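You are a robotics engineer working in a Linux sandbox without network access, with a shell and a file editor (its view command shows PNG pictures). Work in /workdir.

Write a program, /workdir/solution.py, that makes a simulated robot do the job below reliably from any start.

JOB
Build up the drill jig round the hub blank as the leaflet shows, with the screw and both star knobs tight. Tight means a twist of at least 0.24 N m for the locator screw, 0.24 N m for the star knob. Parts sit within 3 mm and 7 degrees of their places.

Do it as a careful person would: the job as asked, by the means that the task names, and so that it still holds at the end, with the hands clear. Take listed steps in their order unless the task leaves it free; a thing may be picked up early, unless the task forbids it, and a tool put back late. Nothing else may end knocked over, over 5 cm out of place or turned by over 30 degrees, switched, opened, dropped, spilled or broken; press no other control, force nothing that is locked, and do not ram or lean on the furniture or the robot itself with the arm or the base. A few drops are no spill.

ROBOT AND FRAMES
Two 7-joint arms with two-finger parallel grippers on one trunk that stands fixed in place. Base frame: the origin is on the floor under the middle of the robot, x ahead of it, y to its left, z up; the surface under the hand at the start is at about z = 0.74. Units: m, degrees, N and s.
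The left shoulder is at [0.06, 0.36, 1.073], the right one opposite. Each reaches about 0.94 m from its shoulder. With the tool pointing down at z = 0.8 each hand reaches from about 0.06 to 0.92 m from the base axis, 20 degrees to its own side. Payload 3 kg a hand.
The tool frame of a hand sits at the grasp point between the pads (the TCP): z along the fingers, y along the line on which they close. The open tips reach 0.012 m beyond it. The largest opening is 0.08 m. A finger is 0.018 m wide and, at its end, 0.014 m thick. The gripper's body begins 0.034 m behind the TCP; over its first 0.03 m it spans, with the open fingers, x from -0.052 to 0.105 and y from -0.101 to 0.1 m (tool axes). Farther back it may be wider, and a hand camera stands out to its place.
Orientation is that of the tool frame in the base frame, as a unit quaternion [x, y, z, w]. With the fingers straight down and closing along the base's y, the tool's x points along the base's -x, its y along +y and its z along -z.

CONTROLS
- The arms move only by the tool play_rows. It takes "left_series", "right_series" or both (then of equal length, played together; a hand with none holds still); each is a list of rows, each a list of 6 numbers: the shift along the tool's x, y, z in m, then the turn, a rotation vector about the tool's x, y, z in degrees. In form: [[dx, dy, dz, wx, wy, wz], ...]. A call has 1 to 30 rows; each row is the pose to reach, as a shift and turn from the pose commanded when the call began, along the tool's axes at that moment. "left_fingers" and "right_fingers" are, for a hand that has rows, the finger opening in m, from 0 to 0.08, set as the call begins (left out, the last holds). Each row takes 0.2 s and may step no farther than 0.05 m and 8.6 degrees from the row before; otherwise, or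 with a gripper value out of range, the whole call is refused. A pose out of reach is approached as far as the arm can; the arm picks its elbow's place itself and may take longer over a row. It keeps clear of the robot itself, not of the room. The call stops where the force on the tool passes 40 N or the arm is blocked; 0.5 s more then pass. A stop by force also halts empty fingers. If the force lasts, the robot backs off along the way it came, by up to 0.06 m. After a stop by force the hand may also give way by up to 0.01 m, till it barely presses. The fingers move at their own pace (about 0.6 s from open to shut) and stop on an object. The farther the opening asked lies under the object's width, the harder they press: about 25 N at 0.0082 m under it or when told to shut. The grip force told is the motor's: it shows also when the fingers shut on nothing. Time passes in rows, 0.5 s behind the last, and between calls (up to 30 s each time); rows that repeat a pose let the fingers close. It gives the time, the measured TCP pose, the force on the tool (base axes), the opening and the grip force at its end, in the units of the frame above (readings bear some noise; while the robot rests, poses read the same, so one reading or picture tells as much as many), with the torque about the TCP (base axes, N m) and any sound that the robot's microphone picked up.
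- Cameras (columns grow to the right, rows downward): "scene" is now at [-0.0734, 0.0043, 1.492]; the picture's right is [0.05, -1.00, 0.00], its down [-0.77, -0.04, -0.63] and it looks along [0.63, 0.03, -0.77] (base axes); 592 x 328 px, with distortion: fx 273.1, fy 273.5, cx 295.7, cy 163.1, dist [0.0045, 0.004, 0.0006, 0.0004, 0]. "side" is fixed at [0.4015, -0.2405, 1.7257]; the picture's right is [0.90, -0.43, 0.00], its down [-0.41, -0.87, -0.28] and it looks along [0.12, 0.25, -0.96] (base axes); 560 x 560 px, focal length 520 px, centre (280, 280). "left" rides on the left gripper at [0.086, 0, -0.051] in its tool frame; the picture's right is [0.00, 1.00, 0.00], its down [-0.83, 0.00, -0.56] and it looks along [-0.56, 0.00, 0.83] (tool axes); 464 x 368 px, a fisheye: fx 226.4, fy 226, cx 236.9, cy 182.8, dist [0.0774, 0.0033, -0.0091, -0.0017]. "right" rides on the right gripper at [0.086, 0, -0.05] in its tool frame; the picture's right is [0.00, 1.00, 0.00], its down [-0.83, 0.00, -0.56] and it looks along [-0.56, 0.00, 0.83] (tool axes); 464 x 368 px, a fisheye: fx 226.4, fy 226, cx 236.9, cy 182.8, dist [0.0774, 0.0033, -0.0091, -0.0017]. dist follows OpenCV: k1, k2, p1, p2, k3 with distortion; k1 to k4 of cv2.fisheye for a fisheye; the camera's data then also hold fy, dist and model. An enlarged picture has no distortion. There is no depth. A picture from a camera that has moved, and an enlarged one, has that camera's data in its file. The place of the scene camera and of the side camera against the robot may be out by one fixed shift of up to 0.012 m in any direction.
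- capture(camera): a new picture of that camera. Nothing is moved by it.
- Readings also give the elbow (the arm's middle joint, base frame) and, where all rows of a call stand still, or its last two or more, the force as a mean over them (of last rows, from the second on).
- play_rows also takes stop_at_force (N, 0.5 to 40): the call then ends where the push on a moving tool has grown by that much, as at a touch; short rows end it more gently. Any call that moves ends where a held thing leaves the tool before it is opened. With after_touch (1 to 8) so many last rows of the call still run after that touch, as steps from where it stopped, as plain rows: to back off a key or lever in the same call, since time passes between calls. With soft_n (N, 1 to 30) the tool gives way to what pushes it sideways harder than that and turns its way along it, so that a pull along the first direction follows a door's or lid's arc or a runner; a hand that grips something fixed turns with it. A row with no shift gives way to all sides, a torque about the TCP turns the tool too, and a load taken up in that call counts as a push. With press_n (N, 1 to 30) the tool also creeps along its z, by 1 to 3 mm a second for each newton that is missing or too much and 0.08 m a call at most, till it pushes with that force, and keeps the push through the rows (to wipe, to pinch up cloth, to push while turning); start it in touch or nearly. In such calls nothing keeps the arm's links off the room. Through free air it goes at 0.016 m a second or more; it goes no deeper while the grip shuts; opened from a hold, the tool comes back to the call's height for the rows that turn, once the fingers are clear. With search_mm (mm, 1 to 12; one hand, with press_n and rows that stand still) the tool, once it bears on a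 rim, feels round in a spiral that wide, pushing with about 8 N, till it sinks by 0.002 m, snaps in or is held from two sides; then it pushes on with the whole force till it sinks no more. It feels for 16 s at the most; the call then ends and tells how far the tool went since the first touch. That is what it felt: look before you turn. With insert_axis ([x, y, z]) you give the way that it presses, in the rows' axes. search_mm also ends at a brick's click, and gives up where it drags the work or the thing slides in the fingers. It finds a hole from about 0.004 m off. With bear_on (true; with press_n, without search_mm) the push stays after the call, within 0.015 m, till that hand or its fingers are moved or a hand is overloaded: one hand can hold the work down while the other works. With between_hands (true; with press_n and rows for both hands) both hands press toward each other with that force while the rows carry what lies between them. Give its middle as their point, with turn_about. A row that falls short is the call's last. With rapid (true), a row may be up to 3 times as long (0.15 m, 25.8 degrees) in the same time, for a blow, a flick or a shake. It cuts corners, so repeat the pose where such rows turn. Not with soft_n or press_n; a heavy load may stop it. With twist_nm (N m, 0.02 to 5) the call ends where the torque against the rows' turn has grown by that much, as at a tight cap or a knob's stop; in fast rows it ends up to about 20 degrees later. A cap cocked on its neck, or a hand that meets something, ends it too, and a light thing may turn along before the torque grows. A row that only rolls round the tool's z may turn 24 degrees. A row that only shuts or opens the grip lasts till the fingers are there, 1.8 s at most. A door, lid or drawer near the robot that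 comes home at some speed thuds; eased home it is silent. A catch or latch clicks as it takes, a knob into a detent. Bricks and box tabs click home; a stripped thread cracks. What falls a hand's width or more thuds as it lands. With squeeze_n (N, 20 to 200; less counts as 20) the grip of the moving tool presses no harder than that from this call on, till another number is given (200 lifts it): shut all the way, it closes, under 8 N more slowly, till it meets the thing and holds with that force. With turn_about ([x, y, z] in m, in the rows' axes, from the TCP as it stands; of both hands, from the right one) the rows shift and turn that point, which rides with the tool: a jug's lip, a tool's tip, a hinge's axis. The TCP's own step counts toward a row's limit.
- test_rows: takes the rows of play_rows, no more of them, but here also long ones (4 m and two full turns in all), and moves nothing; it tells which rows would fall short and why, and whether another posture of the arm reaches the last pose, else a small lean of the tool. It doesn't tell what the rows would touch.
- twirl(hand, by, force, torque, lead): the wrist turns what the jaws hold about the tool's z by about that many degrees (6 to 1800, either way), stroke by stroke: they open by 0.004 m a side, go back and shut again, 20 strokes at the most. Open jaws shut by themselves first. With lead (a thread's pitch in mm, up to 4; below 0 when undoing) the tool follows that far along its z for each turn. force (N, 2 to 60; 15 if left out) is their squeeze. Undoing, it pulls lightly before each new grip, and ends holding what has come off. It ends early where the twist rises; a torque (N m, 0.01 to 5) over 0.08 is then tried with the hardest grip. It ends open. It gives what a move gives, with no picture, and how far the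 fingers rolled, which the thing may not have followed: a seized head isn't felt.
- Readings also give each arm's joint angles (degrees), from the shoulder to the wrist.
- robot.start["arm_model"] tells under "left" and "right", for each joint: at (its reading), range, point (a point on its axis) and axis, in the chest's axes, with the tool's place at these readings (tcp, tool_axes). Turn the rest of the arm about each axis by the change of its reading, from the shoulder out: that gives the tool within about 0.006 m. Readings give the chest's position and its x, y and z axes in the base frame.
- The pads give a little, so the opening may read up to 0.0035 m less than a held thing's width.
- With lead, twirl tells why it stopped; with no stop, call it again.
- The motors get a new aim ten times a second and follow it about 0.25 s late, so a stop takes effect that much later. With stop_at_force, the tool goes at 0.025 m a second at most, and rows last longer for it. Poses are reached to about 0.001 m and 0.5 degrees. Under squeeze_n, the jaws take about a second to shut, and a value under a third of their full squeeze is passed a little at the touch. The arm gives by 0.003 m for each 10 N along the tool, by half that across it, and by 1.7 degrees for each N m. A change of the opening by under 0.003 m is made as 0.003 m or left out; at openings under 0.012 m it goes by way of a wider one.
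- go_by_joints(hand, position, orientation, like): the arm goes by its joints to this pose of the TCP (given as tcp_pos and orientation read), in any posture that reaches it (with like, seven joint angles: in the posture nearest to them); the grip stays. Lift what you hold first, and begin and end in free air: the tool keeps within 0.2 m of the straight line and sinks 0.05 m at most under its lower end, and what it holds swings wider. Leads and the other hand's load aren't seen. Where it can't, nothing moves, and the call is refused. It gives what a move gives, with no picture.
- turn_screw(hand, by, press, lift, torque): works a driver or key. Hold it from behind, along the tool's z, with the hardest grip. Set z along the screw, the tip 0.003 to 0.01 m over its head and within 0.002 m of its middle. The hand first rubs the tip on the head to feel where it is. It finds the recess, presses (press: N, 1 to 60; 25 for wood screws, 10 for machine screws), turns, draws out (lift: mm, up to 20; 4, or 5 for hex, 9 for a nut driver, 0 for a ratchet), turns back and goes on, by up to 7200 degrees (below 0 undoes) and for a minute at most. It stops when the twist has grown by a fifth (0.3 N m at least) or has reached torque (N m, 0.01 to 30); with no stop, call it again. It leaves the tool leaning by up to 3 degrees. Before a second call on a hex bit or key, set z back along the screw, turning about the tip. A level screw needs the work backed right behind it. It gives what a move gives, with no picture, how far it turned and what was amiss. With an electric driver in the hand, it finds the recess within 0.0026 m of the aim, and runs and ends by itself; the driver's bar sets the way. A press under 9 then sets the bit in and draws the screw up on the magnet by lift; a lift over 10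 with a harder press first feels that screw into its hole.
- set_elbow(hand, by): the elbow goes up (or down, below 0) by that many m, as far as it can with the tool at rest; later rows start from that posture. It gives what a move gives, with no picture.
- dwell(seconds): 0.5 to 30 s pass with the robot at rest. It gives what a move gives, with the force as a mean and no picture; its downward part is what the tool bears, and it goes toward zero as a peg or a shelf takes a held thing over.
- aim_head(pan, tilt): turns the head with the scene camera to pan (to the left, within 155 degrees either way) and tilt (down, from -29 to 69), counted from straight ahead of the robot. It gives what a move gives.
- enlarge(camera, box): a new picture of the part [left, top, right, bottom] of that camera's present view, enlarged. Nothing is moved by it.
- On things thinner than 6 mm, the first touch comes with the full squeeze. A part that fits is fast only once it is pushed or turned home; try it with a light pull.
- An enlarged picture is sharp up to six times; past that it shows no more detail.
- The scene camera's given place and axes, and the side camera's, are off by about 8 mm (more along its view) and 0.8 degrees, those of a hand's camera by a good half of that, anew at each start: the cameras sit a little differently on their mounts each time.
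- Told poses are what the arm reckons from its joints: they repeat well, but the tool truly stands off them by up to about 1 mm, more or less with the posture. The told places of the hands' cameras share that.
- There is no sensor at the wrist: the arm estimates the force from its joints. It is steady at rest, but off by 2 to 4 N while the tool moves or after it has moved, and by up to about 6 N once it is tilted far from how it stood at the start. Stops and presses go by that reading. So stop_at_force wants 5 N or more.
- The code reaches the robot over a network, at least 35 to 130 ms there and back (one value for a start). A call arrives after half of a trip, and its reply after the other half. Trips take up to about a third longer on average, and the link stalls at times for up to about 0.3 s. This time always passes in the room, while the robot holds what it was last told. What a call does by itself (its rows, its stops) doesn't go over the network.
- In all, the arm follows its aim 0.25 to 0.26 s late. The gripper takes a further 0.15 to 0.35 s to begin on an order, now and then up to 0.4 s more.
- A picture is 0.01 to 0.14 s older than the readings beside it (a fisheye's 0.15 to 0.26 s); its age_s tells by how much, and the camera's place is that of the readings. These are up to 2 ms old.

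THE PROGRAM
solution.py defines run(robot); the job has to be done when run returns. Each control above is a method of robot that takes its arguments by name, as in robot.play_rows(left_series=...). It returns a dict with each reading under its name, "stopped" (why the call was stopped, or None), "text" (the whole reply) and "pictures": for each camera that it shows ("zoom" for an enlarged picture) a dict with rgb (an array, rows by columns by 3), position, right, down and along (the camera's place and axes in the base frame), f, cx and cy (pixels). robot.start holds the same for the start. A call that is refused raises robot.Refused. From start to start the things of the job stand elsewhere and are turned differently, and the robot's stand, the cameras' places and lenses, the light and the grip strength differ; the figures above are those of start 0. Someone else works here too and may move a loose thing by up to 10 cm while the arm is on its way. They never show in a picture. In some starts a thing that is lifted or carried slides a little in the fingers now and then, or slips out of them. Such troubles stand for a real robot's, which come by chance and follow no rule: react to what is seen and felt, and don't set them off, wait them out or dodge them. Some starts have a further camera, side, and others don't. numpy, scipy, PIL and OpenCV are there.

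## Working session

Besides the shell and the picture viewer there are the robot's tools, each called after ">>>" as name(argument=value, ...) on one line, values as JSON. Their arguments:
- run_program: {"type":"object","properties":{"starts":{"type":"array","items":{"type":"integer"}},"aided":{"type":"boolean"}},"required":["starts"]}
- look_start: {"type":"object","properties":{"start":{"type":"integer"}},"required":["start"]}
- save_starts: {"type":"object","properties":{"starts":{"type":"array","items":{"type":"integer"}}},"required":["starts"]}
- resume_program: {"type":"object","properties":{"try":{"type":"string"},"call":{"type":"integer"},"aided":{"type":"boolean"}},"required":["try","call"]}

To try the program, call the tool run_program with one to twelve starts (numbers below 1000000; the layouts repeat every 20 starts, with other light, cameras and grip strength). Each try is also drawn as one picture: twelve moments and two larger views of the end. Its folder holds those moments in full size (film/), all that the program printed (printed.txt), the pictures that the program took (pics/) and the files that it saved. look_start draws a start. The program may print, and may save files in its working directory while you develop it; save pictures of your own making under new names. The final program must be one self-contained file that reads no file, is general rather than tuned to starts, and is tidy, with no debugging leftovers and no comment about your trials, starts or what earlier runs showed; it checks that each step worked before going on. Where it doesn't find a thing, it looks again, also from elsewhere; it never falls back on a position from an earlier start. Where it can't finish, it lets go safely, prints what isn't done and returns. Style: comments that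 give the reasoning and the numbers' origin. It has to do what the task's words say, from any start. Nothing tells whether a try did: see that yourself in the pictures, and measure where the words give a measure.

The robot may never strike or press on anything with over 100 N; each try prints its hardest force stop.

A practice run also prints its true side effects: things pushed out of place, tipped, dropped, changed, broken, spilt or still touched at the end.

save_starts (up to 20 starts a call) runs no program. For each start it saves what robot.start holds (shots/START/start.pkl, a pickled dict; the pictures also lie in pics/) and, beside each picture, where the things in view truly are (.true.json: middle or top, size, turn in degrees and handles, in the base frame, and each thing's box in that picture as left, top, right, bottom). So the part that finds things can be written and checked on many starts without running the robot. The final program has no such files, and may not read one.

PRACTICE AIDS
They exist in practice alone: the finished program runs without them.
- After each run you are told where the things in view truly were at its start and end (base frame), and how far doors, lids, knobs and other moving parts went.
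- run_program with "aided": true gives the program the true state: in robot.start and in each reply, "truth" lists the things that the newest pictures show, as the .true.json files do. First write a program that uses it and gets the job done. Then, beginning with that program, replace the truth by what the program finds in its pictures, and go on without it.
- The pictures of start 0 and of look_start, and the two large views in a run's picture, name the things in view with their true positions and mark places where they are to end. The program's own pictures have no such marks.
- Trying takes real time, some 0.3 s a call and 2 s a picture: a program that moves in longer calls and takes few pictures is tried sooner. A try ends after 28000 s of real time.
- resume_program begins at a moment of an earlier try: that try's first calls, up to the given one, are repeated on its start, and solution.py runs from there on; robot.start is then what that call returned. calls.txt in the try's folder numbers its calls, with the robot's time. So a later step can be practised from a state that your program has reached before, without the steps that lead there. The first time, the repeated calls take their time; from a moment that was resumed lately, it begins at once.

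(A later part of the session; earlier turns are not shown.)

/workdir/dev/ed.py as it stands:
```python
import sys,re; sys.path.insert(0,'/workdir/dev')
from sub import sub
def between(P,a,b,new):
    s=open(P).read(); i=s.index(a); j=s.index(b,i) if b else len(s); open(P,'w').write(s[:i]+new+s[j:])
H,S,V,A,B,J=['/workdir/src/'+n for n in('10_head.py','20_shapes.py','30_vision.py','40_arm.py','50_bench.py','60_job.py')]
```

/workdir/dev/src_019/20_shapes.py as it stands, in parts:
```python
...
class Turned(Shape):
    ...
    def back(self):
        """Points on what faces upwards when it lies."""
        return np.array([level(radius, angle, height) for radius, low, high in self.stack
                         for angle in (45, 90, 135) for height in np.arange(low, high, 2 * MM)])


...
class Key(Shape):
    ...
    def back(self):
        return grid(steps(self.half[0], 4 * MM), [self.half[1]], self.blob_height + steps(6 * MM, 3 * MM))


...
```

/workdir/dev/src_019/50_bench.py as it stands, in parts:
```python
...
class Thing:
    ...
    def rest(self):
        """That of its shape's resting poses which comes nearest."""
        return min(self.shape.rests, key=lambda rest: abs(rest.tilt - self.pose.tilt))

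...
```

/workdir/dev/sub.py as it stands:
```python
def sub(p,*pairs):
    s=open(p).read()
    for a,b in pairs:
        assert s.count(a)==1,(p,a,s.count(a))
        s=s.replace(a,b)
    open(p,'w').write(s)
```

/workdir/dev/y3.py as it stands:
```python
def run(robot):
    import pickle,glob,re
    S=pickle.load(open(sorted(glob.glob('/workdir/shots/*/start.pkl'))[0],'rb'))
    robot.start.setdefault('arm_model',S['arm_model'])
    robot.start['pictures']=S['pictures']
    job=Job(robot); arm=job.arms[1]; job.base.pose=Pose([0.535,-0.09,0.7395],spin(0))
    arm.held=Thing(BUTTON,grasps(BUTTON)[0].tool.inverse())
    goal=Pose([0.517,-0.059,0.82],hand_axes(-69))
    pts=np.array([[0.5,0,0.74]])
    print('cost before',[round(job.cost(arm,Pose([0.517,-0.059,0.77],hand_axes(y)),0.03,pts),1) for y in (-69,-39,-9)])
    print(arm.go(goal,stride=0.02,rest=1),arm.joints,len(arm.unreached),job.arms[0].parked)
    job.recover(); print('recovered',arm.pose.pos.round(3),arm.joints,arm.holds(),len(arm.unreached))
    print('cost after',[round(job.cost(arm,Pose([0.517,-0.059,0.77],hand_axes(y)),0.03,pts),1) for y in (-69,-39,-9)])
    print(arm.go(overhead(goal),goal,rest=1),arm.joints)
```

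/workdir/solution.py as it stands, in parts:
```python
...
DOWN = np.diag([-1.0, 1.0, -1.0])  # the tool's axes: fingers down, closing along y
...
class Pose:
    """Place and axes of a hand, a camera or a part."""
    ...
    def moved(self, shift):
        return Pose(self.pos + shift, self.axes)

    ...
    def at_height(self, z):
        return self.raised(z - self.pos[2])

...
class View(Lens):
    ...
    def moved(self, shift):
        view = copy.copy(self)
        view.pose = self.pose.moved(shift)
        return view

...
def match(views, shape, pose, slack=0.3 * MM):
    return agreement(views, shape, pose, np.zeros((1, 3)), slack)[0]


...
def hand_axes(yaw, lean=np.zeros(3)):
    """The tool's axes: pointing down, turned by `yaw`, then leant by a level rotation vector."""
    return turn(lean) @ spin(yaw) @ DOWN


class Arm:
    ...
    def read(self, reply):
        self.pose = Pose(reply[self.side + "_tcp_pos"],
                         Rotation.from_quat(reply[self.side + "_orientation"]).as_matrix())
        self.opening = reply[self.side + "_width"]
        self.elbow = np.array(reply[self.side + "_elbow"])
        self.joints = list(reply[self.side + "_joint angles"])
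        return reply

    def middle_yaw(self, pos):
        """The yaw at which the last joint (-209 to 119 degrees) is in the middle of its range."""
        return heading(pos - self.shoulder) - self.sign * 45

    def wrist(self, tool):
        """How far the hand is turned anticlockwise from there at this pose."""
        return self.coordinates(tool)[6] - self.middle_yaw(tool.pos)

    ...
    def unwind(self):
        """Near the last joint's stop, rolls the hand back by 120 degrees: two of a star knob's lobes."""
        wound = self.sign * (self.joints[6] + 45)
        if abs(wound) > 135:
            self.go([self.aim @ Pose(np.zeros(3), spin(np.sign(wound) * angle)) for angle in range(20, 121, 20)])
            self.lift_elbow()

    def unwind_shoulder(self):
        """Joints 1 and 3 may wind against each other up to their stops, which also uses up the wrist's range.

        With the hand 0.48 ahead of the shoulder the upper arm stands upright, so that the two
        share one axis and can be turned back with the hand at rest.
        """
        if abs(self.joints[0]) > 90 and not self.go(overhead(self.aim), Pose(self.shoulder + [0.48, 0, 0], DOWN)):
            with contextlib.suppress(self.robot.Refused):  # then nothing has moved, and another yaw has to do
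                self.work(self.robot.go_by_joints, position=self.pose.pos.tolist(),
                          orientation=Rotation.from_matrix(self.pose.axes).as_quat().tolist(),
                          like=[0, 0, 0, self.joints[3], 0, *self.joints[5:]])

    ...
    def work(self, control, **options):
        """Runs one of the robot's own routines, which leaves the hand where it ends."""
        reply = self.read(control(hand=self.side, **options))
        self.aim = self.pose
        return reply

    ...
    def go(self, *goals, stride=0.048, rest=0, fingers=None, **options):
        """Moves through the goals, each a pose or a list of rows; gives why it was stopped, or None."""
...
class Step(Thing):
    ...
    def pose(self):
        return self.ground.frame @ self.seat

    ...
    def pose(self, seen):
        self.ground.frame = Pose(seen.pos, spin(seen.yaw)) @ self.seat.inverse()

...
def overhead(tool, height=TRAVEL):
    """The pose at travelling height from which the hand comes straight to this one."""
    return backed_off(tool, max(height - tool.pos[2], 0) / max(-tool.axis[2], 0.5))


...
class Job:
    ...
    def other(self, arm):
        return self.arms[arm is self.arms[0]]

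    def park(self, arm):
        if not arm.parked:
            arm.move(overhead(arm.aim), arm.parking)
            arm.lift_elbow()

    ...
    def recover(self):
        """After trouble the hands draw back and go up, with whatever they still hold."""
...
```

>>> resume_program(try="035_start1104", call=179)

```text
start 1104: the program ran to its end; ended at 425 s after 5 calls; force stops 0; side effects: jig rest is still touched; picture: runs/038_start1104/film.png
truly, at the start (base frame, m): jig base middle [0.535, -0.09, 0.783], turned -90.0 degrees; centre locator middle [0.329, -0.078, 0.753], turned 103.0 degrees; rest button middle [0.66, -0.014, 0.749], turned -117.0 degrees; rest button middle [0.661, -0.234, 0.749], turned 126.0 degrees; rest button middle [0.496, -0.413, 0.749], turned -172.0 degrees; hub blank middle [0.611, 0.096, 0.754], turned 16.0 degrees; bush plate middle [0.318, 0.063, 0.759], turned -58.0 degrees; spacer sleeve middle [0.66, -0.122, 0.761], turned 125.0 degrees; spacer sleeve middle [0.354, -0.383, 0.761], turned -31.0 degrees; large drill bush middle [0.66, -0.189, 0.751], turned 70.0 degrees; large drill bush middle [0.633, -0.343, 0.751], turned -26.0 degrees; small drill bush middle [0.577, -0.393, 0.751], turned 106.0 degrees; small drill bush middle [0.471, 0.035, 0.751], turned -75.0 degrees; locator screw middle [0.374, -0.263, 0.761], turned 167.0 degrees; star knob middle [0.43, -0.098, 0.751], turned 39.0 degrees; star knob middle [0.395, -0.174, 0.751], turned 121.0 degrees
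truly, at the end (base frame, m): jig base middle [0.535, -0.09, 0.783], turned -90.0 degrees; centre locator middle [0.535, -0.09, 0.77], turned 142.0 degrees; rest button middle [0.517, -0.059, 0.807], turned 155.0 degrees; rest button middle [0.661, -0.234, 0.749], turned 126.0 degrees; rest button middle [0.571, -0.09, 0.76], turned 148.0 degrees; hub blank middle [0.611, 0.096, 0.754], turned 16.0 degrees; bush plate middle [0.318, 0.063, 0.759], turned -58.0 degrees; spacer sleeve middle [0.66, -0.122, 0.761], turned 125.0 degrees; spacer sleeve middle [0.354, -0.383, 0.761], turned -31.0 degrees; large drill bush middle [0.66, -0.189, 0.751], turned 70.0 degrees; large drill bush middle [0.633, -0.343, 0.751], turned -26.0 degrees; small drill bush middle [0.577, -0.393, 0.751], turned 106.0 degrees; small drill bush middle [0.471, 0.035, 0.751], turned -75.0 degrees; locator screw middle [0.535, -0.09, 0.77], turned 163.0 degrees; star knob middle [0.43, -0.098, 0.751], turned 39.0 degrees; star knob middle [0.395, -0.174, 0.751], turned 121.0 degrees
cost before [np.float64(2.5), np.float64(2.0), np.float64(1.5)]
the pose is out of reach [163.4, -22.3, -130.4, 127.1, -24.5, 40.8, 118.9] 1 True
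recovered [ 0.54  -0.36   1.073] [130.6, 17.2, -133.5, 131.0, 14.0, 61.6, -10.9] True 1
cost after [np.float64(17.5), np.float64(17.0), np.float64(1.5)]
None [86.4, 39.3, -51.3, 124.1, 49.6, 40.1, 69.1]
```

```bash
cd /workdir; python3 - <<'E'
exec(open('/workdir/dev/ed.py').read())
sub(A,('''        With the hand 0.48 ahead of the shoulder the upper arm stands upright, so that the two
        share one axis and can be turned back with the hand at rest.
        """
        if abs(self.joints[0]) > 90 and not self.go(overhead(self.aim), Pose(self.shoulder + [0.48, 0, 0], DOWN)):
''','''        With the hand 0.52 ahead of the shoulder the upper arm stands upright, so that the two
        share one axis and can be turned back with the hand at rest.
        """
        ahead = Pose(self.shoulder + [0.52, 0, 0], DOWN).at_height(self.parking.pos[2])
        if abs(self.joints[0]) > 90 and not self.go(overhead(self.aim), ahead, rest=1):
'''))
E
sed -i 's/^    job=Job(robot); arm=job.arms\[1\]/    g0=robot.go_by_joints\n    class R:\n        start=robot.start; Refused=robot.Refused\n        def __getattr__(s,n): return getattr(robot,n)\n        def go_by_joints(s,**k):\n            print("by joints from",arm.joints,k)\n            try: return g0(**k)\n            except Exception as e: print("refused",e); raise\n    job=Job(R()); arm=job.arms[1]/' dev/y3.py; (cat src/*.py dev/y3.py) > solution.py; tail -22 solution.py | head -12
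```

```text
def run(robot):
    import pickle,glob,re
    S=pickle.load(open(sorted(glob.glob('/workdir/shots/*/start.pkl'))[0],'rb'))
    robot.start.setdefault('arm_model',S['arm_model'])
    robot.start['pictures']=S['pictures']
    g0=robot.go_by_joints
    class R:
        start=robot.start; Refused=robot.Refused
        def __getattr__(s,n): return getattr(robot,n)
        def go_by_joints(s,**k):
            print("by joints from",arm.joints,k)
            try: return g0(**k)
```

>>> resume_program(try="035_start1104", call=179)

```text
start 1104: the program ran to its end; ended at 426 s after 5 calls; force stops 0; side effects: jig rest is still touched; picture: runs/039_start1104/film.png
truly, at the start (base frame, m): jig base middle [0.535, -0.09, 0.783], turned -90.0 degrees; centre locator middle [0.329, -0.078, 0.753], turned 103.0 degrees; rest button middle [0.66, -0.014, 0.749], turned -117.0 degrees; rest button middle [0.661, -0.234, 0.749], turned 126.0 degrees; rest button middle [0.496, -0.413, 0.749], turned -172.0 degrees; hub blank middle [0.611, 0.096, 0.754], turned 16.0 degrees; bush plate middle [0.318, 0.063, 0.759], turned -58.0 degrees; spacer sleeve middle [0.66, -0.122, 0.761], turned 125.0 degrees; spacer sleeve middle [0.354, -0.383, 0.761], turned -31.0 degrees; large drill bush middle [0.66, -0.189, 0.751], turned 70.0 degrees; large drill bush middle [0.633, -0.343, 0.751], turned -26.0 degrees; small drill bush middle [0.577, -0.393, 0.751], turned 106.0 degrees; small drill bush middle [0.471, 0.035, 0.751], turned -75.0 degrees; locator screw middle [0.374, -0.263, 0.761], turned 167.0 degrees; star knob middle [0.43, -0.098, 0.751], turned 39.0 degrees; star knob middle [0.395, -0.174, 0.751], turned 121.0 degrees
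truly, at the end (base frame, m): jig base middle [0.535, -0.09, 0.783], turned -90.0 degrees; centre locator middle [0.535, -0.09, 0.77], turned 142.0 degrees; rest button middle [0.518, -0.059, 0.807], turned 155.0 degrees; rest button middle [0.661, -0.234, 0.749], turned 126.0 degrees; rest button middle [0.571, -0.09, 0.76], turned 148.0 degrees; hub blank middle [0.611, 0.096, 0.754], turned 16.0 degrees; bush plate middle [0.318, 0.063, 0.759], turned -58.0 degrees; spacer sleeve middle [0.66, -0.122, 0.761], turned 125.0 degrees; spacer sleeve middle [0.354, -0.383, 0.761], turned -31.0 degrees; large drill bush middle [0.66, -0.189, 0.751], turned 70.0 degrees; large drill bush middle [0.633, -0.343, 0.751], turned -26.0 degrees; small drill bush middle [0.577, -0.393, 0.751], turned 106.0 degrees; small drill bush middle [0.471, 0.035, 0.751], turned -75.0 degrees; locator screw middle [0.535, -0.09, 0.77], turned 163.0 degrees; star knob middle [0.43, -0.098, 0.751], turned 39.0 degrees; star knob middle [0.395, -0.174, 0.751], turned 121.0 degrees
cost before [np.float64(2.5), np.float64(2.0), np.float64(1.5)]
the pose is out of reach [163.4, -22.3, -130.4, 127.1, -24.5, 40.8, 118.9] 1 True
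by joints from [129.7, 5.2, -130.5, 125.6, 4.5, 57.9, -3.5] {'hand': 'right', 'position': [0.58, -0.3598, 1.0505], 'orientation': [-0.0019999940000270003, 0.9999970000135, -0.0009999970000135001, -0.0009999970000135001], 'like': [0, 0, 0, 125.6, 0, 57.9, -3.5]}
refused it found no way there; nothing moved
recovered [ 0.58 -0.36  1.05] [129.7, 5.2, -130.5, 125.6, 4.5, 57.9, -3.5] True 1
cost after [np.float64(17.5), np.float64(17.0), np.float64(1.5)]
None [86.1, 39.1, -51.0, 124.2, 49.6, 39.8, 69.3]
```

```bash
cd /workdir; cat > dev/y4.py <<'E'
def run(robot):
    import pickle,glob,re
    S=pickle.load(open(sorted(glob.glob('/workdir/shots/*/start.pkl'))[0],'rb'))
    robot.start.setdefault('arm_model',S['arm_model'])
    robot.start['pictures']=S['pictures']
    arm=Arm(robot,'right')
    arm.go(overhead(arm.aim))
    for r,z in ((0.52,1.05),(0.48,1.073),(0.48,1.05)):
        arm.go(Pose(arm.shoulder+[r,0,0],DOWN).at_height(z),rest=1)
        j=arm.joints
        for name,like,d in (('same',[0,0,0,j[3],0,j[5],j[6]],0),('again',[0,0,0,j[3],0,j[5],j[6]],0),('back',[0,-20,0,145,0,55,0],0),('shift',[0,-20,0,145,0,55,0],-0.08),('park',[-25,-41,0,159,0,62,-25],None)):
            p=arm.parking if d is None else arm.pose.moved([d,0,0])
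            try:
                arm.work(robot.go_by_joints,position=p.pos.tolist(),orientation=Rotation.from_matrix(p.axes).as_quat().tolist(),like=like)
                print(r,z,name,'ok',j,arm.joints)
                if abs(arm.joints[0])<90: return
            except robot.Refused as e: print(r,z,name,'refused',j)
E
(cat src/*.py dev/y4.py) > solution.py
```

```text
(no output)
```

>>> resume_program(try="035_start1104", call=179)

```text
start 1104: the program ran to its end; ended at 426 s after 10 calls; force stops 0; side effects: jig rest is still touched; picture: runs/040_start1104/film.png
truly, at the start (base frame, m): jig base middle [0.535, -0.09, 0.783], turned -90.0 degrees; centre locator middle [0.329, -0.078, 0.753], turned 103.0 degrees; rest button middle [0.66, -0.014, 0.749], turned -117.0 degrees; rest button middle [0.661, -0.234, 0.749], turned 126.0 degrees; rest button middle [0.496, -0.413, 0.749], turned -172.0 degrees; hub blank middle [0.611, 0.096, 0.754], turned 16.0 degrees; bush plate middle [0.318, 0.063, 0.759], turned -58.0 degrees; spacer sleeve middle [0.66, -0.122, 0.761], turned 125.0 degrees; spacer sleeve middle [0.354, -0.383, 0.761], turned -31.0 degrees; large drill bush middle [0.66, -0.189, 0.751], turned 70.0 degrees; large drill bush middle [0.633, -0.343, 0.751], turned -26.0 degrees; small drill bush middle [0.577, -0.393, 0.751], turned 106.0 degrees; small drill bush middle [0.471, 0.035, 0.751], turned -75.0 degrees; locator screw middle [0.374, -0.263, 0.761], turned 167.0 degrees; star knob middle [0.43, -0.098, 0.751], turned 39.0 degrees; star knob middle [0.395, -0.174, 0.751], turned 121.0 degrees
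truly, at the end (base frame, m): jig base middle [0.535, -0.09, 0.783], turned -90.0 degrees; centre locator middle [0.535, -0.09, 0.77], turned 142.0 degrees; rest button middle [0.539, -0.359, 1.06], turned -137.0 degrees; rest button middle [0.661, -0.234, 0.749], turned 126.0 degrees; rest button middle [0.571, -0.09, 0.76], turned 148.0 degrees; hub blank middle [0.611, 0.096, 0.754], turned 16.0 degrees; bush plate middle [0.318, 0.063, 0.759], turned -58.0 degrees; spacer sleeve middle [0.66, -0.122, 0.761], turned 125.0 degrees; spacer sleeve middle [0.354, -0.383, 0.761], turned -31.0 degrees; large drill bush middle [0.66, -0.189, 0.751], turned 70.0 degrees; large drill bush middle [0.633, -0.343, 0.751], turned -26.0 degrees; small drill bush middle [0.577, -0.393, 0.751], turned 106.0 degrees; small drill bush middle [0.471, 0.035, 0.751], turned -75.0 degrees; locator screw middle [0.535, -0.09, 0.77], turned 163.0 degrees; star knob middle [0.43, -0.098, 0.751], turned 39.0 degrees; star knob middle [0.395, -0.174, 0.751], turned 121.0 degrees
0.52 1.05 same refused [129.1, 5.1, -130.1, 125.9, 5.0, 57.7, -3.8]
0.52 1.05 again refused [129.1, 5.1, -130.1, 125.9, 5.0, 57.7, -3.8]
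0.52 1.05 back refused [129.1, 5.1, -130.1, 125.9, 5.0, 57.7, -3.8]
0.52 1.05 shift refused [129.1, 5.1, -130.1, 125.9, 5.0, 57.7, -3.8]
0.52 1.05 park refused [129.1, 5.1, -130.1, 125.9, 5.0, 57.7, -3.8]
0.48 1.073 same refused [133.1, 16.3, -135.9, 130.9, 13.2, 61.8, -10.2]
0.48 1.073 again ok [133.1, 16.3, -135.9, 130.9, 13.2, 61.8, -10.2] [0.1, -11.5, -0.1, 131.3, 0.3, 60.5, 0.1]
```

```bash
cd /workdir; python3 - <<'E'
exec(open('/workdir/dev/ed.py').read())
between(A,'    def unwind_shoulder(self):','    @property\n    def parked','''    def unwind_shoulder(self):
        """Joints 1 and 3 may wind against each other up to their stops, which also uses up the wrist's range.

        With the hand 0.48 ahead of the shoulder the upper arm stands nearly upright, so that the
        two share one axis and can be turned back while the hand hardly moves.
        """
        ahead = Pose(self.shoulder + [0.48, 0, 0], DOWN).at_height(self.parking.pos[2])
        if abs(self.joints[0]) < 90 or self.go(overhead(self.aim), ahead, rest=1):
            return
        for _ in range(5):  # the robot does not find a way every time; without one, another yaw has to do
            with contextlib.suppress(self.robot.Refused):
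                self.work(self.robot.go_by_joints, position=ahead.pos.tolist(),
                          orientation=Rotation.from_matrix(ahead.axes).as_quat().tolist(),
                          like=[0, 0, 0, self.joints[3], 0, *self.joints[5:]])
                return

''')
E
python3 dev/lint.py | tail -3; cat src/*.py > solution.py; python3 -c "exec(open('/workdir/solution.py').read())"; md5sum solution.py; mkdir -p dev/src_041; cp src/*.py dev/src_041/; diff <(cat dev/src_034/*.py) solution.py
```

```text
unknown attrs ['Refused', '_replace', 'go_by_joints', 'play_rows', 'set_elbow', 'setter', 'start', 'suppress', 'turn_screw', 'twirl', 'x']
never used []
long lines [] lines 2000
034918546c2a22addabd916168fe7354  solution.py
10a11
> import contextlib
766a768
>         self.unreached = []  # the goals of moves that fell short
777c779
<         self.last_joint = reply[self.side + "_joint angles"][6]
---
>         self.joints = list(reply[self.side + "_joint angles"])
814c816
<         wound = self.sign * (self.last_joint + 45)
---
>         wound = self.sign * (self.joints[6] + 45)
818a821,836
>     def unwind_shoulder(self):
>         """Joints 1 and 3 may wind against each other up to their stops, which also uses up the wrist's range.
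> 
>         With the hand 0.48 ahead of the shoulder the upper arm stands nearly upright, so that the
>         two share one axis and can be turned back while the hand hardly moves.
>         """
>         ahead = Pose(self.shoulder + [0.48, 0, 0], DOWN).at_height(self.parking.pos[2])
>         if abs(self.joints[0]) < 90 or self.go(overhead(self.aim), ahead, rest=1):
>             return
>         for _ in range(5):  # the robot does not find a way every time; without one, another yaw has to do
>             with contextlib.suppress(self.robot.Refused):
>                 self.work(self.robot.go_by_joints, position=ahead.pos.tolist(),
>                           orientation=Rotation.from_matrix(ahead.axes).as_quat().tolist(),
>                           like=[0, 0, 0, self.joints[3], 0, *self.joints[5:]])
>                 return
> 
884,885c902,906
<             if stopped or not self.pose.matches(poses[count - 1], 8 * MM, 4):
<                 return stopped or "the pose is out of reach"
---
>             if stopped:
>                 return stopped
>             if not self.pose.matches(poses[count - 1], 8 * MM, 4):
>                 self.unreached.append(poses[-1])
>                 return "the pose is out of reach"
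1493c1514,1515
<         bumps = sum(tool.matches(bump, 30 * MM, 35) for bump in self.bumps)
---
>         unreached = [goal.at_height(tool.pos[2]) for goal in arm.unreached]
>         bumps = sum(tool.matches(bump, 30 * MM, 35) for bump in self.bumps + unreached)
1939a1962,1963
>             if arm.unreached and not arm.parked:
>                 arm.unwind_shoulder()
```

>>> run_program(starts=[1104,1204,1203])

```text
start 1104: the program ran to its end; ended at 1167 s after 467 calls; force stops 0; side effects: none; picture: runs/041_start1104/film.png
truly, at the start (base frame, m): jig base middle [0.535, -0.09, 0.783], turned -90.0 degrees; centre locator middle [0.329, -0.078, 0.753], turned 103.0 degrees; rest button middle [0.66, -0.014, 0.749], turned -117.0 degrees; rest button middle [0.661, -0.234, 0.749], turned 126.0 degrees; rest button middle [0.496, -0.413, 0.749], turned -172.0 degrees; hub blank middle [0.611, 0.096, 0.754], turned 16.0 degrees; bush plate middle [0.318, 0.063, 0.759], turned -58.0 degrees; spacer sleeve middle [0.66, -0.122, 0.761], turned 125.0 degrees; spacer sleeve middle [0.354, -0.383, 0.761], turned -31.0 degrees; large drill bush middle [0.66, -0.189, 0.751], turned 70.0 degrees; large drill bush middle [0.633, -0.343, 0.751], turned -26.0 degrees; small drill bush middle [0.577, -0.393, 0.751], turned 106.0 degrees; small drill bush middle [0.471, 0.035, 0.751], turned -75.0 degrees; locator screw middle [0.374, -0.263, 0.761], turned 167.0 degrees; star knob middle [0.43, -0.098, 0.751], turned 39.0 degrees; star knob middle [0.395, -0.174, 0.751], turned 121.0 degrees
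truly, at the end (base frame, m): jig base middle [0.534, -0.09, 0.783], turned -90.0 degrees; centre locator middle [0.534, -0.09, 0.77], turned 143.0 degrees; rest button middle [0.516, -0.059, 0.76], turned -168.0 degrees; rest button middle [0.516, -0.122, 0.76], turned -165.0 degrees; rest button middle [0.57, -0.09, 0.76], turned 147.0 degrees; hub blank middle [0.534, -0.09, 0.784], turned -4.0 degrees; bush plate middle [0.534, -0.09, 0.82], turned 90.0 degrees; spacer sleeve middle [0.535, -0.162, 0.781], turned -176.0 degrees; spacer sleeve middle [0.534, -0.018, 0.781], turned 8.0 degrees; large drill bush middle [0.559, -0.116, 0.814], turned 171.0 degrees; large drill bush middle [0.51, -0.065, 0.814], turned 10.0 degrees; small drill bush middle [0.559, -0.066, 0.814], turned 150.0 degrees; small drill bush middle [0.509, -0.115, 0.814], turned -91.0 degrees; locator screw middle [0.534, -0.09, 0.77], turned 153.0 degrees; star knob middle [0.534, -0.162, 0.825], turned -85.0 degrees; star knob middle [0.534, -0.018, 0.825], turned -161.0 degrees
The jig is built.

start 1204: the program ran to its end; ended at 1727 s after 726 calls; force stops 1, the hardest at 40 N; side effects: none; picture: runs/041_start1204/film.png
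truly, at the start (base frame, m): jig base middle [0.535, -0.09, 0.783], turned -90.0 degrees; centre locator middle [0.329, -0.078, 0.753], turned 103.0 degrees; rest button middle [0.66, -0.014, 0.749], turned -117.0 degrees; rest button middle [0.661, -0.234, 0.749], turned 126.0 degrees; rest button middle [0.496, -0.413, 0.749], turned -172.0 degrees; hub blank middle [0.611, 0.096, 0.754], turned 16.0 degrees; bush plate middle [0.318, 0.063, 0.759], turned -58.0 degrees; spacer sleeve middle [0.66, -0.122, 0.761], turned 125.0 degrees; spacer sleeve middle [0.354, -0.383, 0.761], turned -31.0 degrees; large drill bush middle [0.66, -0.189, 0.751], turned 70.0 degrees; large drill bush middle [0.633, -0.343, 0.751], turned -26.0 degrees; small drill bush middle [0.577, -0.393, 0.751], turned 106.0 degrees; small drill bush middle [0.471, 0.035, 0.751], turned -75.0 degrees; locator screw middle [0.374, -0.263, 0.761], turned 167.0 degrees; star knob middle [0.43, -0.098, 0.751], turned 39.0 degrees; star knob middle [0.395, -0.174, 0.751], turned 121.0 degrees
truly, at the end (base frame, m): jig base middle [0.533, -0.09, 0.783], turned -90.0 degrees; centre locator middle [0.533, -0.09, 0.77], turned 143.0 degrees; rest button middle [0.569, -0.09, 0.76], turned -96.0 degrees; rest button middle [0.515, -0.059, 0.76], turned 56.0 degrees; rest button middle [0.516, -0.122, 0.76], turned 27.0 degrees; hub blank middle [0.533, -0.09, 0.784], turned -9.0 degrees; bush plate middle [0.534, -0.09, 0.82], turned 90.0 degrees; spacer sleeve middle [0.534, -0.162, 0.781], turned -176.0 degrees; spacer sleeve middle [0.533, -0.018, 0.781], turned 8.0 degrees; large drill bush middle [0.558, -0.115, 0.814], turned 171.0 degrees; large drill bush middle [0.509, -0.066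, 0.814], turned 13.0 degrees; small drill bush middle [0.559, -0.065, 0.814], turned 147.0 degrees; small drill bush middle [0.509, -0.115, 0.814], turned -93.0 degrees; locator screw middle [0.533, -0.09, 0.77], turned 162.0 degrees; star knob middle [0.534, -0.162, 0.825], turned 128.0 degrees; star knob middle [0.533, -0.018, 0.825], turned -138.0 degrees
Setback: the right arm was stopped: the pose is out of reach.
Setback: the hex key does not go into its place.
Setback: the right arm was stopped: stopped in row 5 (right hand): the held thing left the tool; the commanded pose is now the measured one.
Setback: the rest button is not where it was.
Setback: the left arm was stopped: stopped in row 19 (left hand): the held thing left the tool; the commanded pose is now the measured one.
Setback: the star knob has slipped out of the fingers.
The jig is built.

start 1203: the program ran to its end; ended at 355 s after 159 calls; force stops 0; side effects: none; picture: runs/041_start1203/film.png
truly, at the start (base frame, m): jig base middle [0.635, 0.06, 0.783], turned -90.0 degrees; centre locator middle [0.632, 0.309, 0.753], turned -42.0 degrees; rest button middle [0.754, -0.083, 0.749], turned 88.0 degrees; rest button middle [0.498, -0.065, 0.749], turned -62.0 degrees; rest button middle [0.77, -0.183, 0.749], turned 52.0 degrees; hub blank middle [0.725, 0.213, 0.754], turned -89.0 degrees; bush plate middle [0.438, 0.218, 0.759], turned 107.0 degrees; spacer sleeve middle [0.598, 0.194, 0.761], turned -13.0 degrees; spacer sleeve middle [0.403, -0.03, 0.761], turned -168.0 degrees; large drill bush middle [0.683, -0.211, 0.751], turned 47.0 degrees; large drill bush middle [0.638, -0.218, 0.751], turned 17.0 degrees; small drill bush middle [0.43,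 0.06, 0.751], turned 122.0 degrees; small drill bush middle [0.746, -0.019, 0.751], turned -163.0 degrees; locator screw middle [0.77, 0.031, 0.761], turned -16.0 degrees; star knob middle [0.524, 0.028, 0.751], turned 48.0 degrees; star knob middle [0.478, -0.224, 0.751], turned 136.0 degrees
truly, at the end (base frame, m): jig base middle [0.635, 0.06, 0.783], turned -90.0 degrees; centre locator middle [0.635, 0.061, 0.77], turned -94.0 degrees; rest button middle [0.754, -0.083, 0.749], turned 88.0 degrees; rest button middle [0.498, -0.065, 0.749], turned -62.0 degrees; rest button middle [0.77, -0.183, 0.749], turned 52.0 degrees; hub blank middle [0.725, 0.213, 0.754], turned -89.0 degrees; bush plate middle [0.438, 0.218, 0.759], turned 107.0 degrees; spacer sleeve middle [0.598, 0.194, 0.761], turned -13.0 degrees; spacer sleeve middle [0.403, -0.03, 0.761], turned -168.0 degrees; large drill bush middle [0.683, -0.211, 0.751], turned 47.0 degrees; large drill bush middle [0.638, -0.218, 0.751], turned 17.0 degrees; small drill bush middle [0.43, 0.06, 0.751], turned 122.0 degrees; small drill bush middle [0.646, -0.309, 0.751], turned -133.0 degrees; locator screw middle [0.635, 0.06, 0.77], turned 49.0 degrees; star knob middle [0.524, 0.028, 0.751], turned 48.0 degrees; star knob middle [0.478, -0.224, 0.751], turned 136.0 degrees
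eft arm was stopped: the pose is out of reach.
Setback: the left arm was stopped: the pose is out of reach.
Setback: the left arm was stopped: the pose is out of reach.
Setback: the left arm was stopped: the pose is out of reach.
Setback: the left arm was stopped: the pose is out of reach.
Setback: the left arm was stopped: the pose is out of reach.
Setback: the left arm was stopped: the pose is out of reach.
Setback: the left arm was stopped: the pose is out of reach.
Setback: the left arm was stopped: the pose is out of reach.
Setback: the left arm was stopped: the pose is out of reach.
Setback: the left arm was stopped: the pose is out of reach.
Setback: the left arm was stopped: the pose is out of reach.
Setback: the left arm was stopped: the pose is out of reach.
Setback: the left arm was stopped: the pose is out of reach.
Setback: the left arm was stopped: the pose is out of reach.
Setback: the left arm was stopped: the pose is out of reach.
Setback: the left arm was stopped: the pose is out of reach.
Setback: the left arm was stopped: the pose is out of reach.
Setback: the left arm was stopped: the pose is out of reach.
Setback: the left arm was stopped: the pose is out of reach.
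Setback: the left arm was stopped: the pose is out of reach.
Setback: the left arm was stopped: the pose is out of reach.
Setback: the left arm was stopped: the pose is out of reach.
Setback: the left arm was stopped: the pose is out of reach.
Setback: the left arm was stopped: the pose is out of reach.
Setback: the left arm was stopped: the pose is out of reach.
Setback: the left arm was stopped: the pose is out of reach.
Setback: the left arm was stopped: the pose is out of reach.
Setback: the left arm was stopped: the pose is out of reach.
Setback: the left arm was stopped: the pose is out of reach.
Setback: the left arm was stopped: the pose is out of reach.
Setback: the left arm was stopped: the pose is out of reach.
Setback: the left arm was stopped: the pose is out of reach.
Setback: the left arm was stopped: the pose is out of reach.
Setback: the left arm was stopped: the pose is out of reach.
Not done: tighten the locator screw; put the key back; fit the rest button; fit the rest button; fit the rest button; fit the hub blank; fit the spacer sleeve; fit the spacer sleeve; fit the bush plate; fit the star knob; fit the star knob; fit the large drill bush; fit the large drill bush; fit the small drill bush; fit the small drill bush; empty and withdraw the left hand.
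```

View /workdir/runs/041_start1203/film.png

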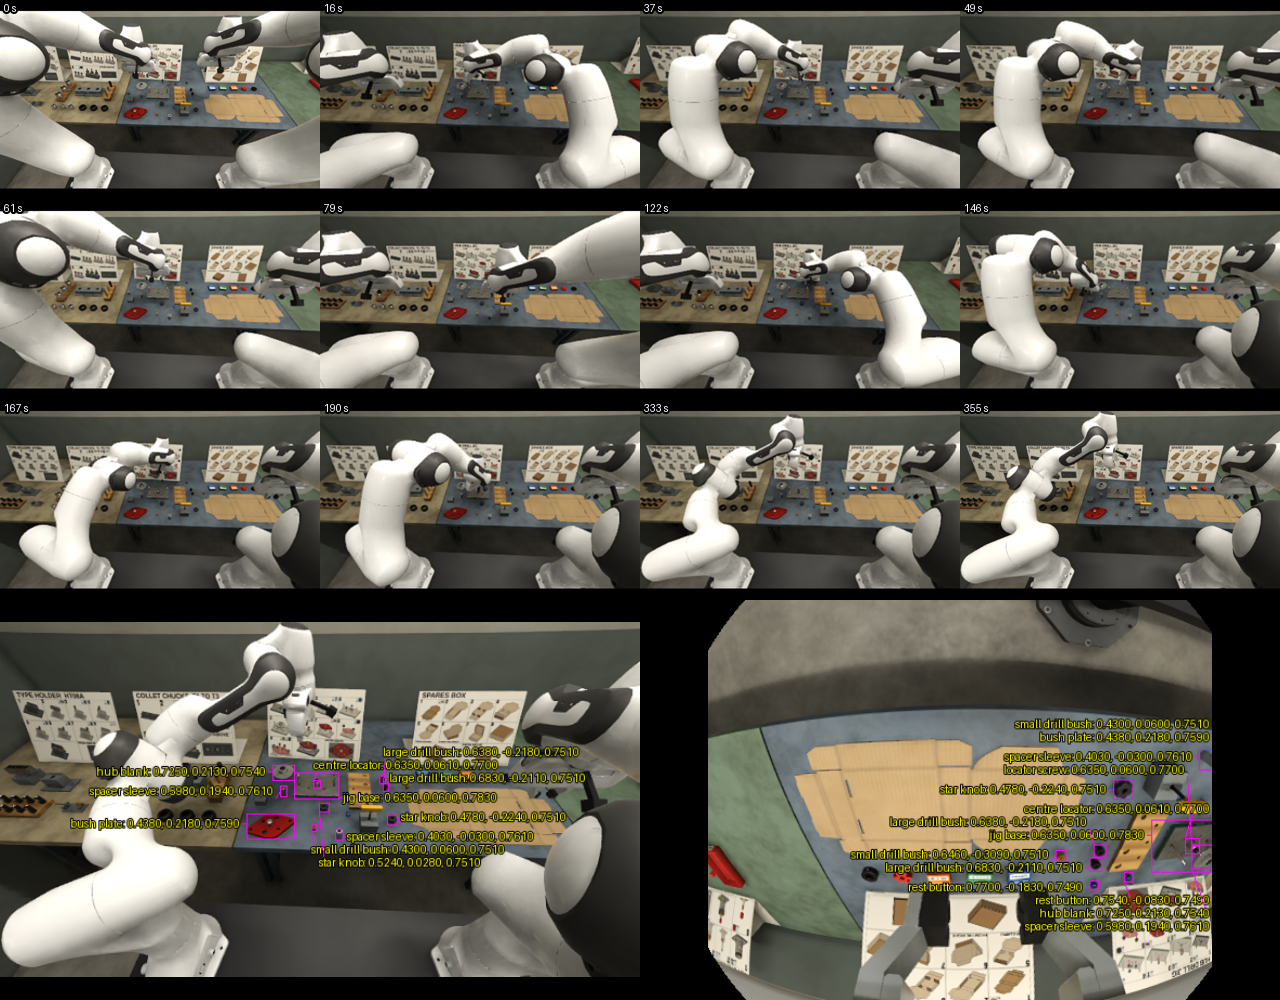

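```bash
cd /workdir; head -5 runs/041_start1203/printed.txt; sort runs/041_start1203/printed.txt | uniq -c | cut -c1-120; sed -n 84,160p runs/041_start1203/calls.txt | tr '\n' ';'; python3 - <<'E'
import json,glob
for f in sorted(glob.glob('/workdir/runs/041_start1203/pics/*.json'))[-10:]:
    d=json.load(open(f)); print(f.split('/')[-1], {k:([round(x,3) for x in v] if isinstance(v,list) else v) for k,v in d.items() if k in('position','along','right')})
E
```

```text
Setback: the left arm was stopped: the pose is out of reach.
Setback: the left arm was stopped: the pose is out of reach.
Setback: the left arm was stopped: the pose is out of reach.
Setback: the left arm was stopped: the pose is out of reach.
Setback: the left arm was stopped: the pose is out of reach.
      1 Not done: tighten the locator screw; put the key back; fit the rest button; fit the rest button; fit the rest bu
     36 Setback: the left arm was stopped: the pose is out of reach.
84 156.8 s play_rows;85 157.8 s play_rows;86 160.1 s play_rows;87 161.2 s play_rows;88 162.6 s play_rows;89 162.6 s enlarge;90 167.1 s play_rows;91 167.2 s enlarge;92 169.8 s play_rows;93 169.9 s enlarge;94 171.9 s play_rows;95 171.9 s enlarge;96 172.9 s play_rows;97 174.1 s play_rows;98 175.4 s play_rows;99 178.4 s play_rows;100 178.4 s enlarge;101 178.5 s enlarge;102 179.5 s play_rows;103 179.6 s enlarge;104 179.7 s enlarge;105 181.7 s play_rows;106 182.7 s play_rows;107 183.6 s play_rows;108 184.6 s play_rows;109 189.8 s play_rows;110 254.0 s twirl;111 255.3 s play_rows;112 257.0 s play_rows;113 258.1 s play_rows;114 315.3 s twirl;115 316.4 s play_rows;116 317.8 s play_rows;117 317.9 s enlarge;118 319.4 s play_rows;119 321.1 s play_rows;120 321.9 s play_rows;121 323.1 s play_rows;122 325.8 s play_rows;123 327.3 s play_rows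;124 328.0 s play_rows;125 328.8 s play_rows;126 329.6 s play_rows;127 330.3 s play_rows;128 331.1 s play_rows;129 331.8 s play_rows;130 332.6 s play_rows;131 333.3 s play_rows;132 334.1 s play_rows;133 334.8 s play_rows;134 335.6 s play_rows;135 336.3 s play_rows;136 337.1 s play_rows;137 337.8 s play_rows;138 338.6 s play_rows;139 339.3 s play_rows;140 340.0 s play_rows;141 340.8 s play_rows;142 341.5 s play_rows;143 342.3 s play_rows;144 343.0 s play_rows;145 343.8 s play_rows;146 344.5 s play_rows;147 345.3 s play_rows;148 346.0 s play_rows;149 346.8 s play_rows;150 347.5 s play_rows;151 348.3 s play_rows;152 349.0 s play_rows;153 350.6 s play_rows;154 351.4 s play_rows;155 352.1 s play_rows;156 352.9 s play_rows;157 353.6 s play_rows;158 354.4 s play_rows;159 355.1 s play_rows;101_zoom.json {'position': [0.593, 0.136, 0.852], 'right': [0.871, 0.491, -0.001], 'along': [0.275, -0.488, -0.828]}
107_zoom.json {'position': [0.593, 0.136, 0.879], 'right': [0.871, 0.491, -0.001], 'along': [0.277, -0.493, -0.825]}
110_zoom.json {'position': [0.688, 0.06, 0.912], 'right': [0.346, 0.938, 0.002], 'along': [0.528, -0.193, -0.827]}
112_zoom.json {'position': [0.689, 0.061, 0.867], 'right': [0.346, 0.938, 0.002], 'along': [0.528, -0.193, -0.827]}
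114_zoom.json {'position': [0.69, 0.06, 0.841], 'right': [0.338, 0.941, 0.002], 'along': [0.529, -0.189, -0.827]}
120_zoom.json {'position': [0.569, 0.006, 0.916], 'right': [-0.638, 0.77, 0.001], 'along': [0.435, 0.362, -0.824]}
121_zoom.json {'position': [0.568, 0.006, 0.916], 'right': [-0.638, 0.77, 0.001], 'along': [0.435, 0.362, -0.824]}
123_zoom.json {'position': [0.569, 0.005, 0.898], 'right': [-0.644, 0.765, -0.003], 'along': [0.431, 0.359, -0.828]}
124_zoom.json {'position': [0.569, 0.005, 0.898], 'right': [-0.644, 0.765, -0.003], 'along': [0.431, 0.36, -0.828]}
140_zoom.json {'position': [0.628, -0.023, 0.895], 'right': [-0.996, 0.085, 0.003], 'along': [0.045, 0.561, -0.827]}
```

```bash
cd /workdir; cat > dev/y5.py <<'E'
def run(robot):
    import pickle,glob,re
    S=pickle.load(open(sorted(glob.glob('/workdir/shots/*/start.pkl'))[0],'rb'))
    robot.start.setdefault('arm_model',S['arm_model'])
    robot.start['pictures']=S['pictures']
    def brief(rep): return ' / '.join(l for l in rep['text'].split('\n') if not re.match(r'(left_|right_|chest|t:|head pan|stops so)',l))[:170]
    class R:
        start=robot.start; Refused=robot.Refused
        def __getattr__(s,n):
            def f(**k):
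                try: rep=getattr(robot,n)(**k)
                except robot.Refused as e: print(n,'refused',str(e)[:60]); raise
                print(n,rep['t'],rep['left_tcp_pos'],[round(x) for x in rep['left_joint angles']],round(rep['left_elbow'][2],2),brief(rep)); return rep
            return f
    job=Job(R()); arm=job.arms[0]
    print('start',arm.joints,arm.elbow,arm.wrist(arm.pose))
    for _ in range(2):
        try: job.park(arm)
        except Trouble as t: print(t); job.recover()
    arm.work(arm.robot.set_elbow,by=0.3)
    for name,p in (('here',Pose(arm.aim.at_height(1.05).pos,hand_axes(arm.middle_yaw(arm.aim.pos)))),('ahead',Pose(arm.shoulder+[0.48,0,0],DOWN).at_height(1.05)),('park',arm.parking)):
        for _ in range(3):
            try:
                print(name)
                arm.work(arm.robot.go_by_joints,position=p.pos.tolist(),orientation=Rotation.from_matrix(p.axes).as_quat().tolist(),like=[0,0,0,135,0,55,0])
                job.park(arm); print('parked'); return
            except robot.Refused: pass
E
(cat src/*.py dev/y5.py) > solution.py
```

```text
(no output)
```

>>> resume_program(try="041_start1203", call=116)

```text
start 1203: the program ran to its end; ended at 335 s after 9 calls; force stops 0; side effects: none; picture: runs/042_start1203/film.png
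truly, at the start (base frame, m): jig base middle [0.635, 0.06, 0.783], turned -90.0 degrees; centre locator middle [0.632, 0.309, 0.753], turned -42.0 degrees; rest button middle [0.754, -0.083, 0.749], turned 88.0 degrees; rest button middle [0.498, -0.065, 0.749], turned -62.0 degrees; rest button middle [0.77, -0.183, 0.749], turned 52.0 degrees; hub blank middle [0.725, 0.213, 0.754], turned -89.0 degrees; bush plate middle [0.438, 0.218, 0.759], turned 107.0 degrees; spacer sleeve middle [0.598, 0.194, 0.761], turned -13.0 degrees; spacer sleeve middle [0.403, -0.03, 0.761], turned -168.0 degrees; large drill bush middle [0.683, -0.211, 0.751], turned 47.0 degrees; large drill bush middle [0.638, -0.218, 0.751], turned 17.0 degrees; small drill bush middle [0.43, 0.06, 0.751], turned 122.0 degrees; small drill bush middle [0.746, -0.019, 0.751], turned -163.0 degrees; locator screw middle [0.77, 0.031, 0.761], turned -16.0 degrees; star knob middle [0.524, 0.028, 0.751], turned 48.0 degrees; star knob middle [0.478, -0.224, 0.751], turned 136.0 degrees
truly, at the end (base frame, m): jig base middle [0.635, 0.06, 0.783], turned -90.0 degrees; centre locator middle [0.635, 0.061, 0.77], turned -94.0 degrees; rest button middle [0.754, -0.083, 0.749], turned 88.0 degrees; rest button middle [0.498, -0.065, 0.749], turned -62.0 degrees; rest button middle [0.77, -0.183, 0.749], turned 52.0 degrees; hub blank middle [0.725, 0.213, 0.754], turned -89.0 degrees; bush plate middle [0.438, 0.218, 0.759], turned 107.0 degrees; spacer sleeve middle [0.598, 0.194, 0.761], turned -13.0 degrees; spacer sleeve middle [0.403, -0.03, 0.761], turned -168.0 degrees; large drill bush middle [0.683, -0.211, 0.751], turned 47.0 degrees; large drill bush middle [0.638, -0.218, 0.751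], turned 17.0 degrees; small drill bush middle [0.43, 0.06, 0.751], turned 122.0 degrees; small drill bush middle [0.646, -0.309, 0.751], turned -133.0 degrees; locator screw middle [0.635, 0.06, 0.77], turned 49.0 degrees; star knob middle [0.524, 0.028, 0.751], turned 48.0 degrees; star knob middle [0.478, -0.224, 0.751], turned 136.0 degrees
start [-32.5, 89.2, 86.8, 98.7, -89.5, 86.9, -208.8] [0.371  0.4599 1.0731] 157.34046076776826
play_rows 319.2 [0.6365, 0.0646, 0.9674] [-31, 89, 102, 96, -87, 102, -209] 1.1 left hand out of reach, approached as far as the arm can: row 4 (row 4: joint 7 at its end (1 is at the shoulder); short by 0.012 m and 0.0 degrees) / left joints allow a
the left arm was stopped: the pose is out of reach
play_rows 320.9 [0.6367, 0.0651, 0.9923] [-29, 91, 107, 95, -90, 107, -209] 1.09 left joints allow a turn about the tool's z of: [0.0, -320.0]
play_rows 321.7 [0.6368, 0.0651, 0.9921] [-29, 91, 107, 95, -90, 107, -209] 1.09 left joints allow a turn about the tool's z of: [0.0, -320.0]
play_rows 322.4 [0.6357, 0.0651, 0.9923] [-29, 91, 107, 95, -90, 107, -208] 1.09 left hand out of reach, approached as far as the arm can: row 1 (row 1: joint 7 at its end (1 is at the shoulder); short by 0.018 m and 3.0 degrees) / left joints allow a
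the left arm was stopped: the pose is out of reach
play_rows 324.7 [0.6356, 0.065, 1.018] [-28, 90, 109, 94, -89, 109, -209] 1.1 left joints allow a turn about the tool's z of: [0.0, -330.0]
play_rows 325.6 [0.6355, 0.0651, 1.0178] [-28, 90, 109, 94, -89, 109, -209] 1.1 left joints allow a turn about the tool's z of: [0.0, -330.0]
set_elbow 326.5 [0.6355, 0.0651, 1.0179] [-28, 90, 109, 94, -89, 109, -209] 1.1 left hand out of reach, approached as far as the arm can: row 1
here
go_by_joints 331.9 [0.6356, 0.065, 1.0496] [0, 21, 31, 97, -11, 65, -38] 1.34 
play_rows 335.1 [0.3478, 0.4987, 1.0517] [-30, -41, 4, 159, 3, 62, -28] 1.36 left joints allow a turn about the tool's z of: [240.0, -200.0]
parked
```

```bash
cd /workdir; cat src/*.py > solution.py; cut -c1-330 runs/042_start1203/printed.txt
```

```text
start [-32.5, 89.2, 86.8, 98.7, -89.5, 86.9, -208.8] [0.371  0.4599 1.0731] 157.34046076776826
play_rows 319.2 [0.6365, 0.0646, 0.9674] [-31, 89, 102, 96, -87, 102, -209] 1.1 left hand out of reach, approached as far as the arm can: row 4 (row 4: joint 7 at its end (1 is at the shoulder); short by 0.012 m and 0.0 degrees) / left joints allow a
the left arm was stopped: the pose is out of reach
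play_rows 320.9 [0.6367, 0.0651, 0.9923] [-29, 91, 107, 95, -90, 107, -209] 1.09 left joints allow a turn about the tool's z of: [0.0, -320.0]
play_rows 321.7 [0.6368, 0.0651, 0.9921] [-29, 91, 107, 95, -90, 107, -209] 1.09 left joints allow a turn about the tool's z of: [0.0, -320.0]
play_rows 322.4 [0.6357, 0.0651, 0.9923] [-29, 91, 107, 95, -90, 107, -208] 1.09 left hand out of reach, approached as far as the arm can: row 1 (row 1: joint 7 at its end (1 is at the shoulder); short by 0.018 m and 3.0 degrees) / left joints allow a
the left arm was stopped: the pose is out of reach
play_rows 324.7 [0.6356, 0.065, 1.018] [-28, 90, 109, 94, -89, 109, -209] 1.1 left joints allow a turn about the tool's z of: [0.0, -330.0]
play_rows 325.6 [0.6355, 0.0651, 1.0178] [-28, 90, 109, 94, -89, 109, -209] 1.1 left joints allow a turn about the tool's z of: [0.0, -330.0]
set_elbow 326.5 [0.6355, 0.0651, 1.0179] [-28, 90, 109, 94, -89, 109, -209] 1.1 left hand out of reach, approached as far as the arm can: row 1
here
go_by_joints 331.9 [0.6356, 0.065, 1.0496] [0, 21, 31, 97, -11, 65, -38] 1.34 
play_rows 335.1 [0.3478, 0.4987, 1.0517] [-30, -41, 4, 159, 3, 62, -28] 1.36 left joints allow a turn about the tool's z of: [240.0, -200.0]
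parked
```

```bash
cd /workdir; python3 - <<'E'
exec(open('/workdir/dev/ed.py').read())
between(A,'    def unwind_shoulder(self):','    @property\n    def parked','''    def straighten(self):
        """Brings a twisted arm back to its usual posture: elbow up, and joints 1, 3 and 7 far from their stops.

        Twirling swings the elbow out, and joints 1 and 3 may wind against each other. With the hand
        0.48 ahead of the shoulder those two nearly share one axis, and are most easily turned back.
        """
        if max(abs(self.joints[0]), abs(self.joints[2])) < 80 and abs(self.joints[6] + 45) < 135:
            return
        self.go(overhead(self.aim))
        self.unwind()
        if self.go(overhead(self.aim), rest=1):
            return  # a move by the joints has to begin in free air
        goal = Pose(self.shoulder + [0.48, 0, 0], DOWN).at_height(self.parking.pos[2])
        if self.go(goal, rest=1):
            goal = Pose(self.aim.pos, hand_axes(self.middle_yaw(self.aim.pos))).at_height(self.parking.pos[2])
        for _ in range(5):  # the robot does not find a way every time; without one, another yaw has to do
            with contextlib.suppress(self.robot.Refused):
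                self.work(self.robot.go_by_joints, position=goal.pos.tolist(), like=[0, 0, 0, 135, 0, 55, 0],
                          orientation=Rotation.from_matrix(goal.axes).as_quat().tolist())
                return

''')
sub(J,('arm.unwind_shoulder()','arm.straighten()'))
s=open('dev/y5.py').read()
s=s[:s.index("    for _ in range(2):")]+'''    for _ in range(4):
        try: job.park(arm); print('parked'); break
        except Trouble as t: print(t); job.recover()
'''
open('dev/y6.py','w').write(s)
E
python3 dev/lint.py | tail -3; (cat src/*.py dev/y6.py) > solution.py
```

```text
unknown attrs ['Refused', '_replace', 'go_by_joints', 'play_rows', 'set_elbow', 'setter', 'start', 'suppress', 'turn_screw', 'twirl', 'x']
never used []
long lines [] lines 2005
```

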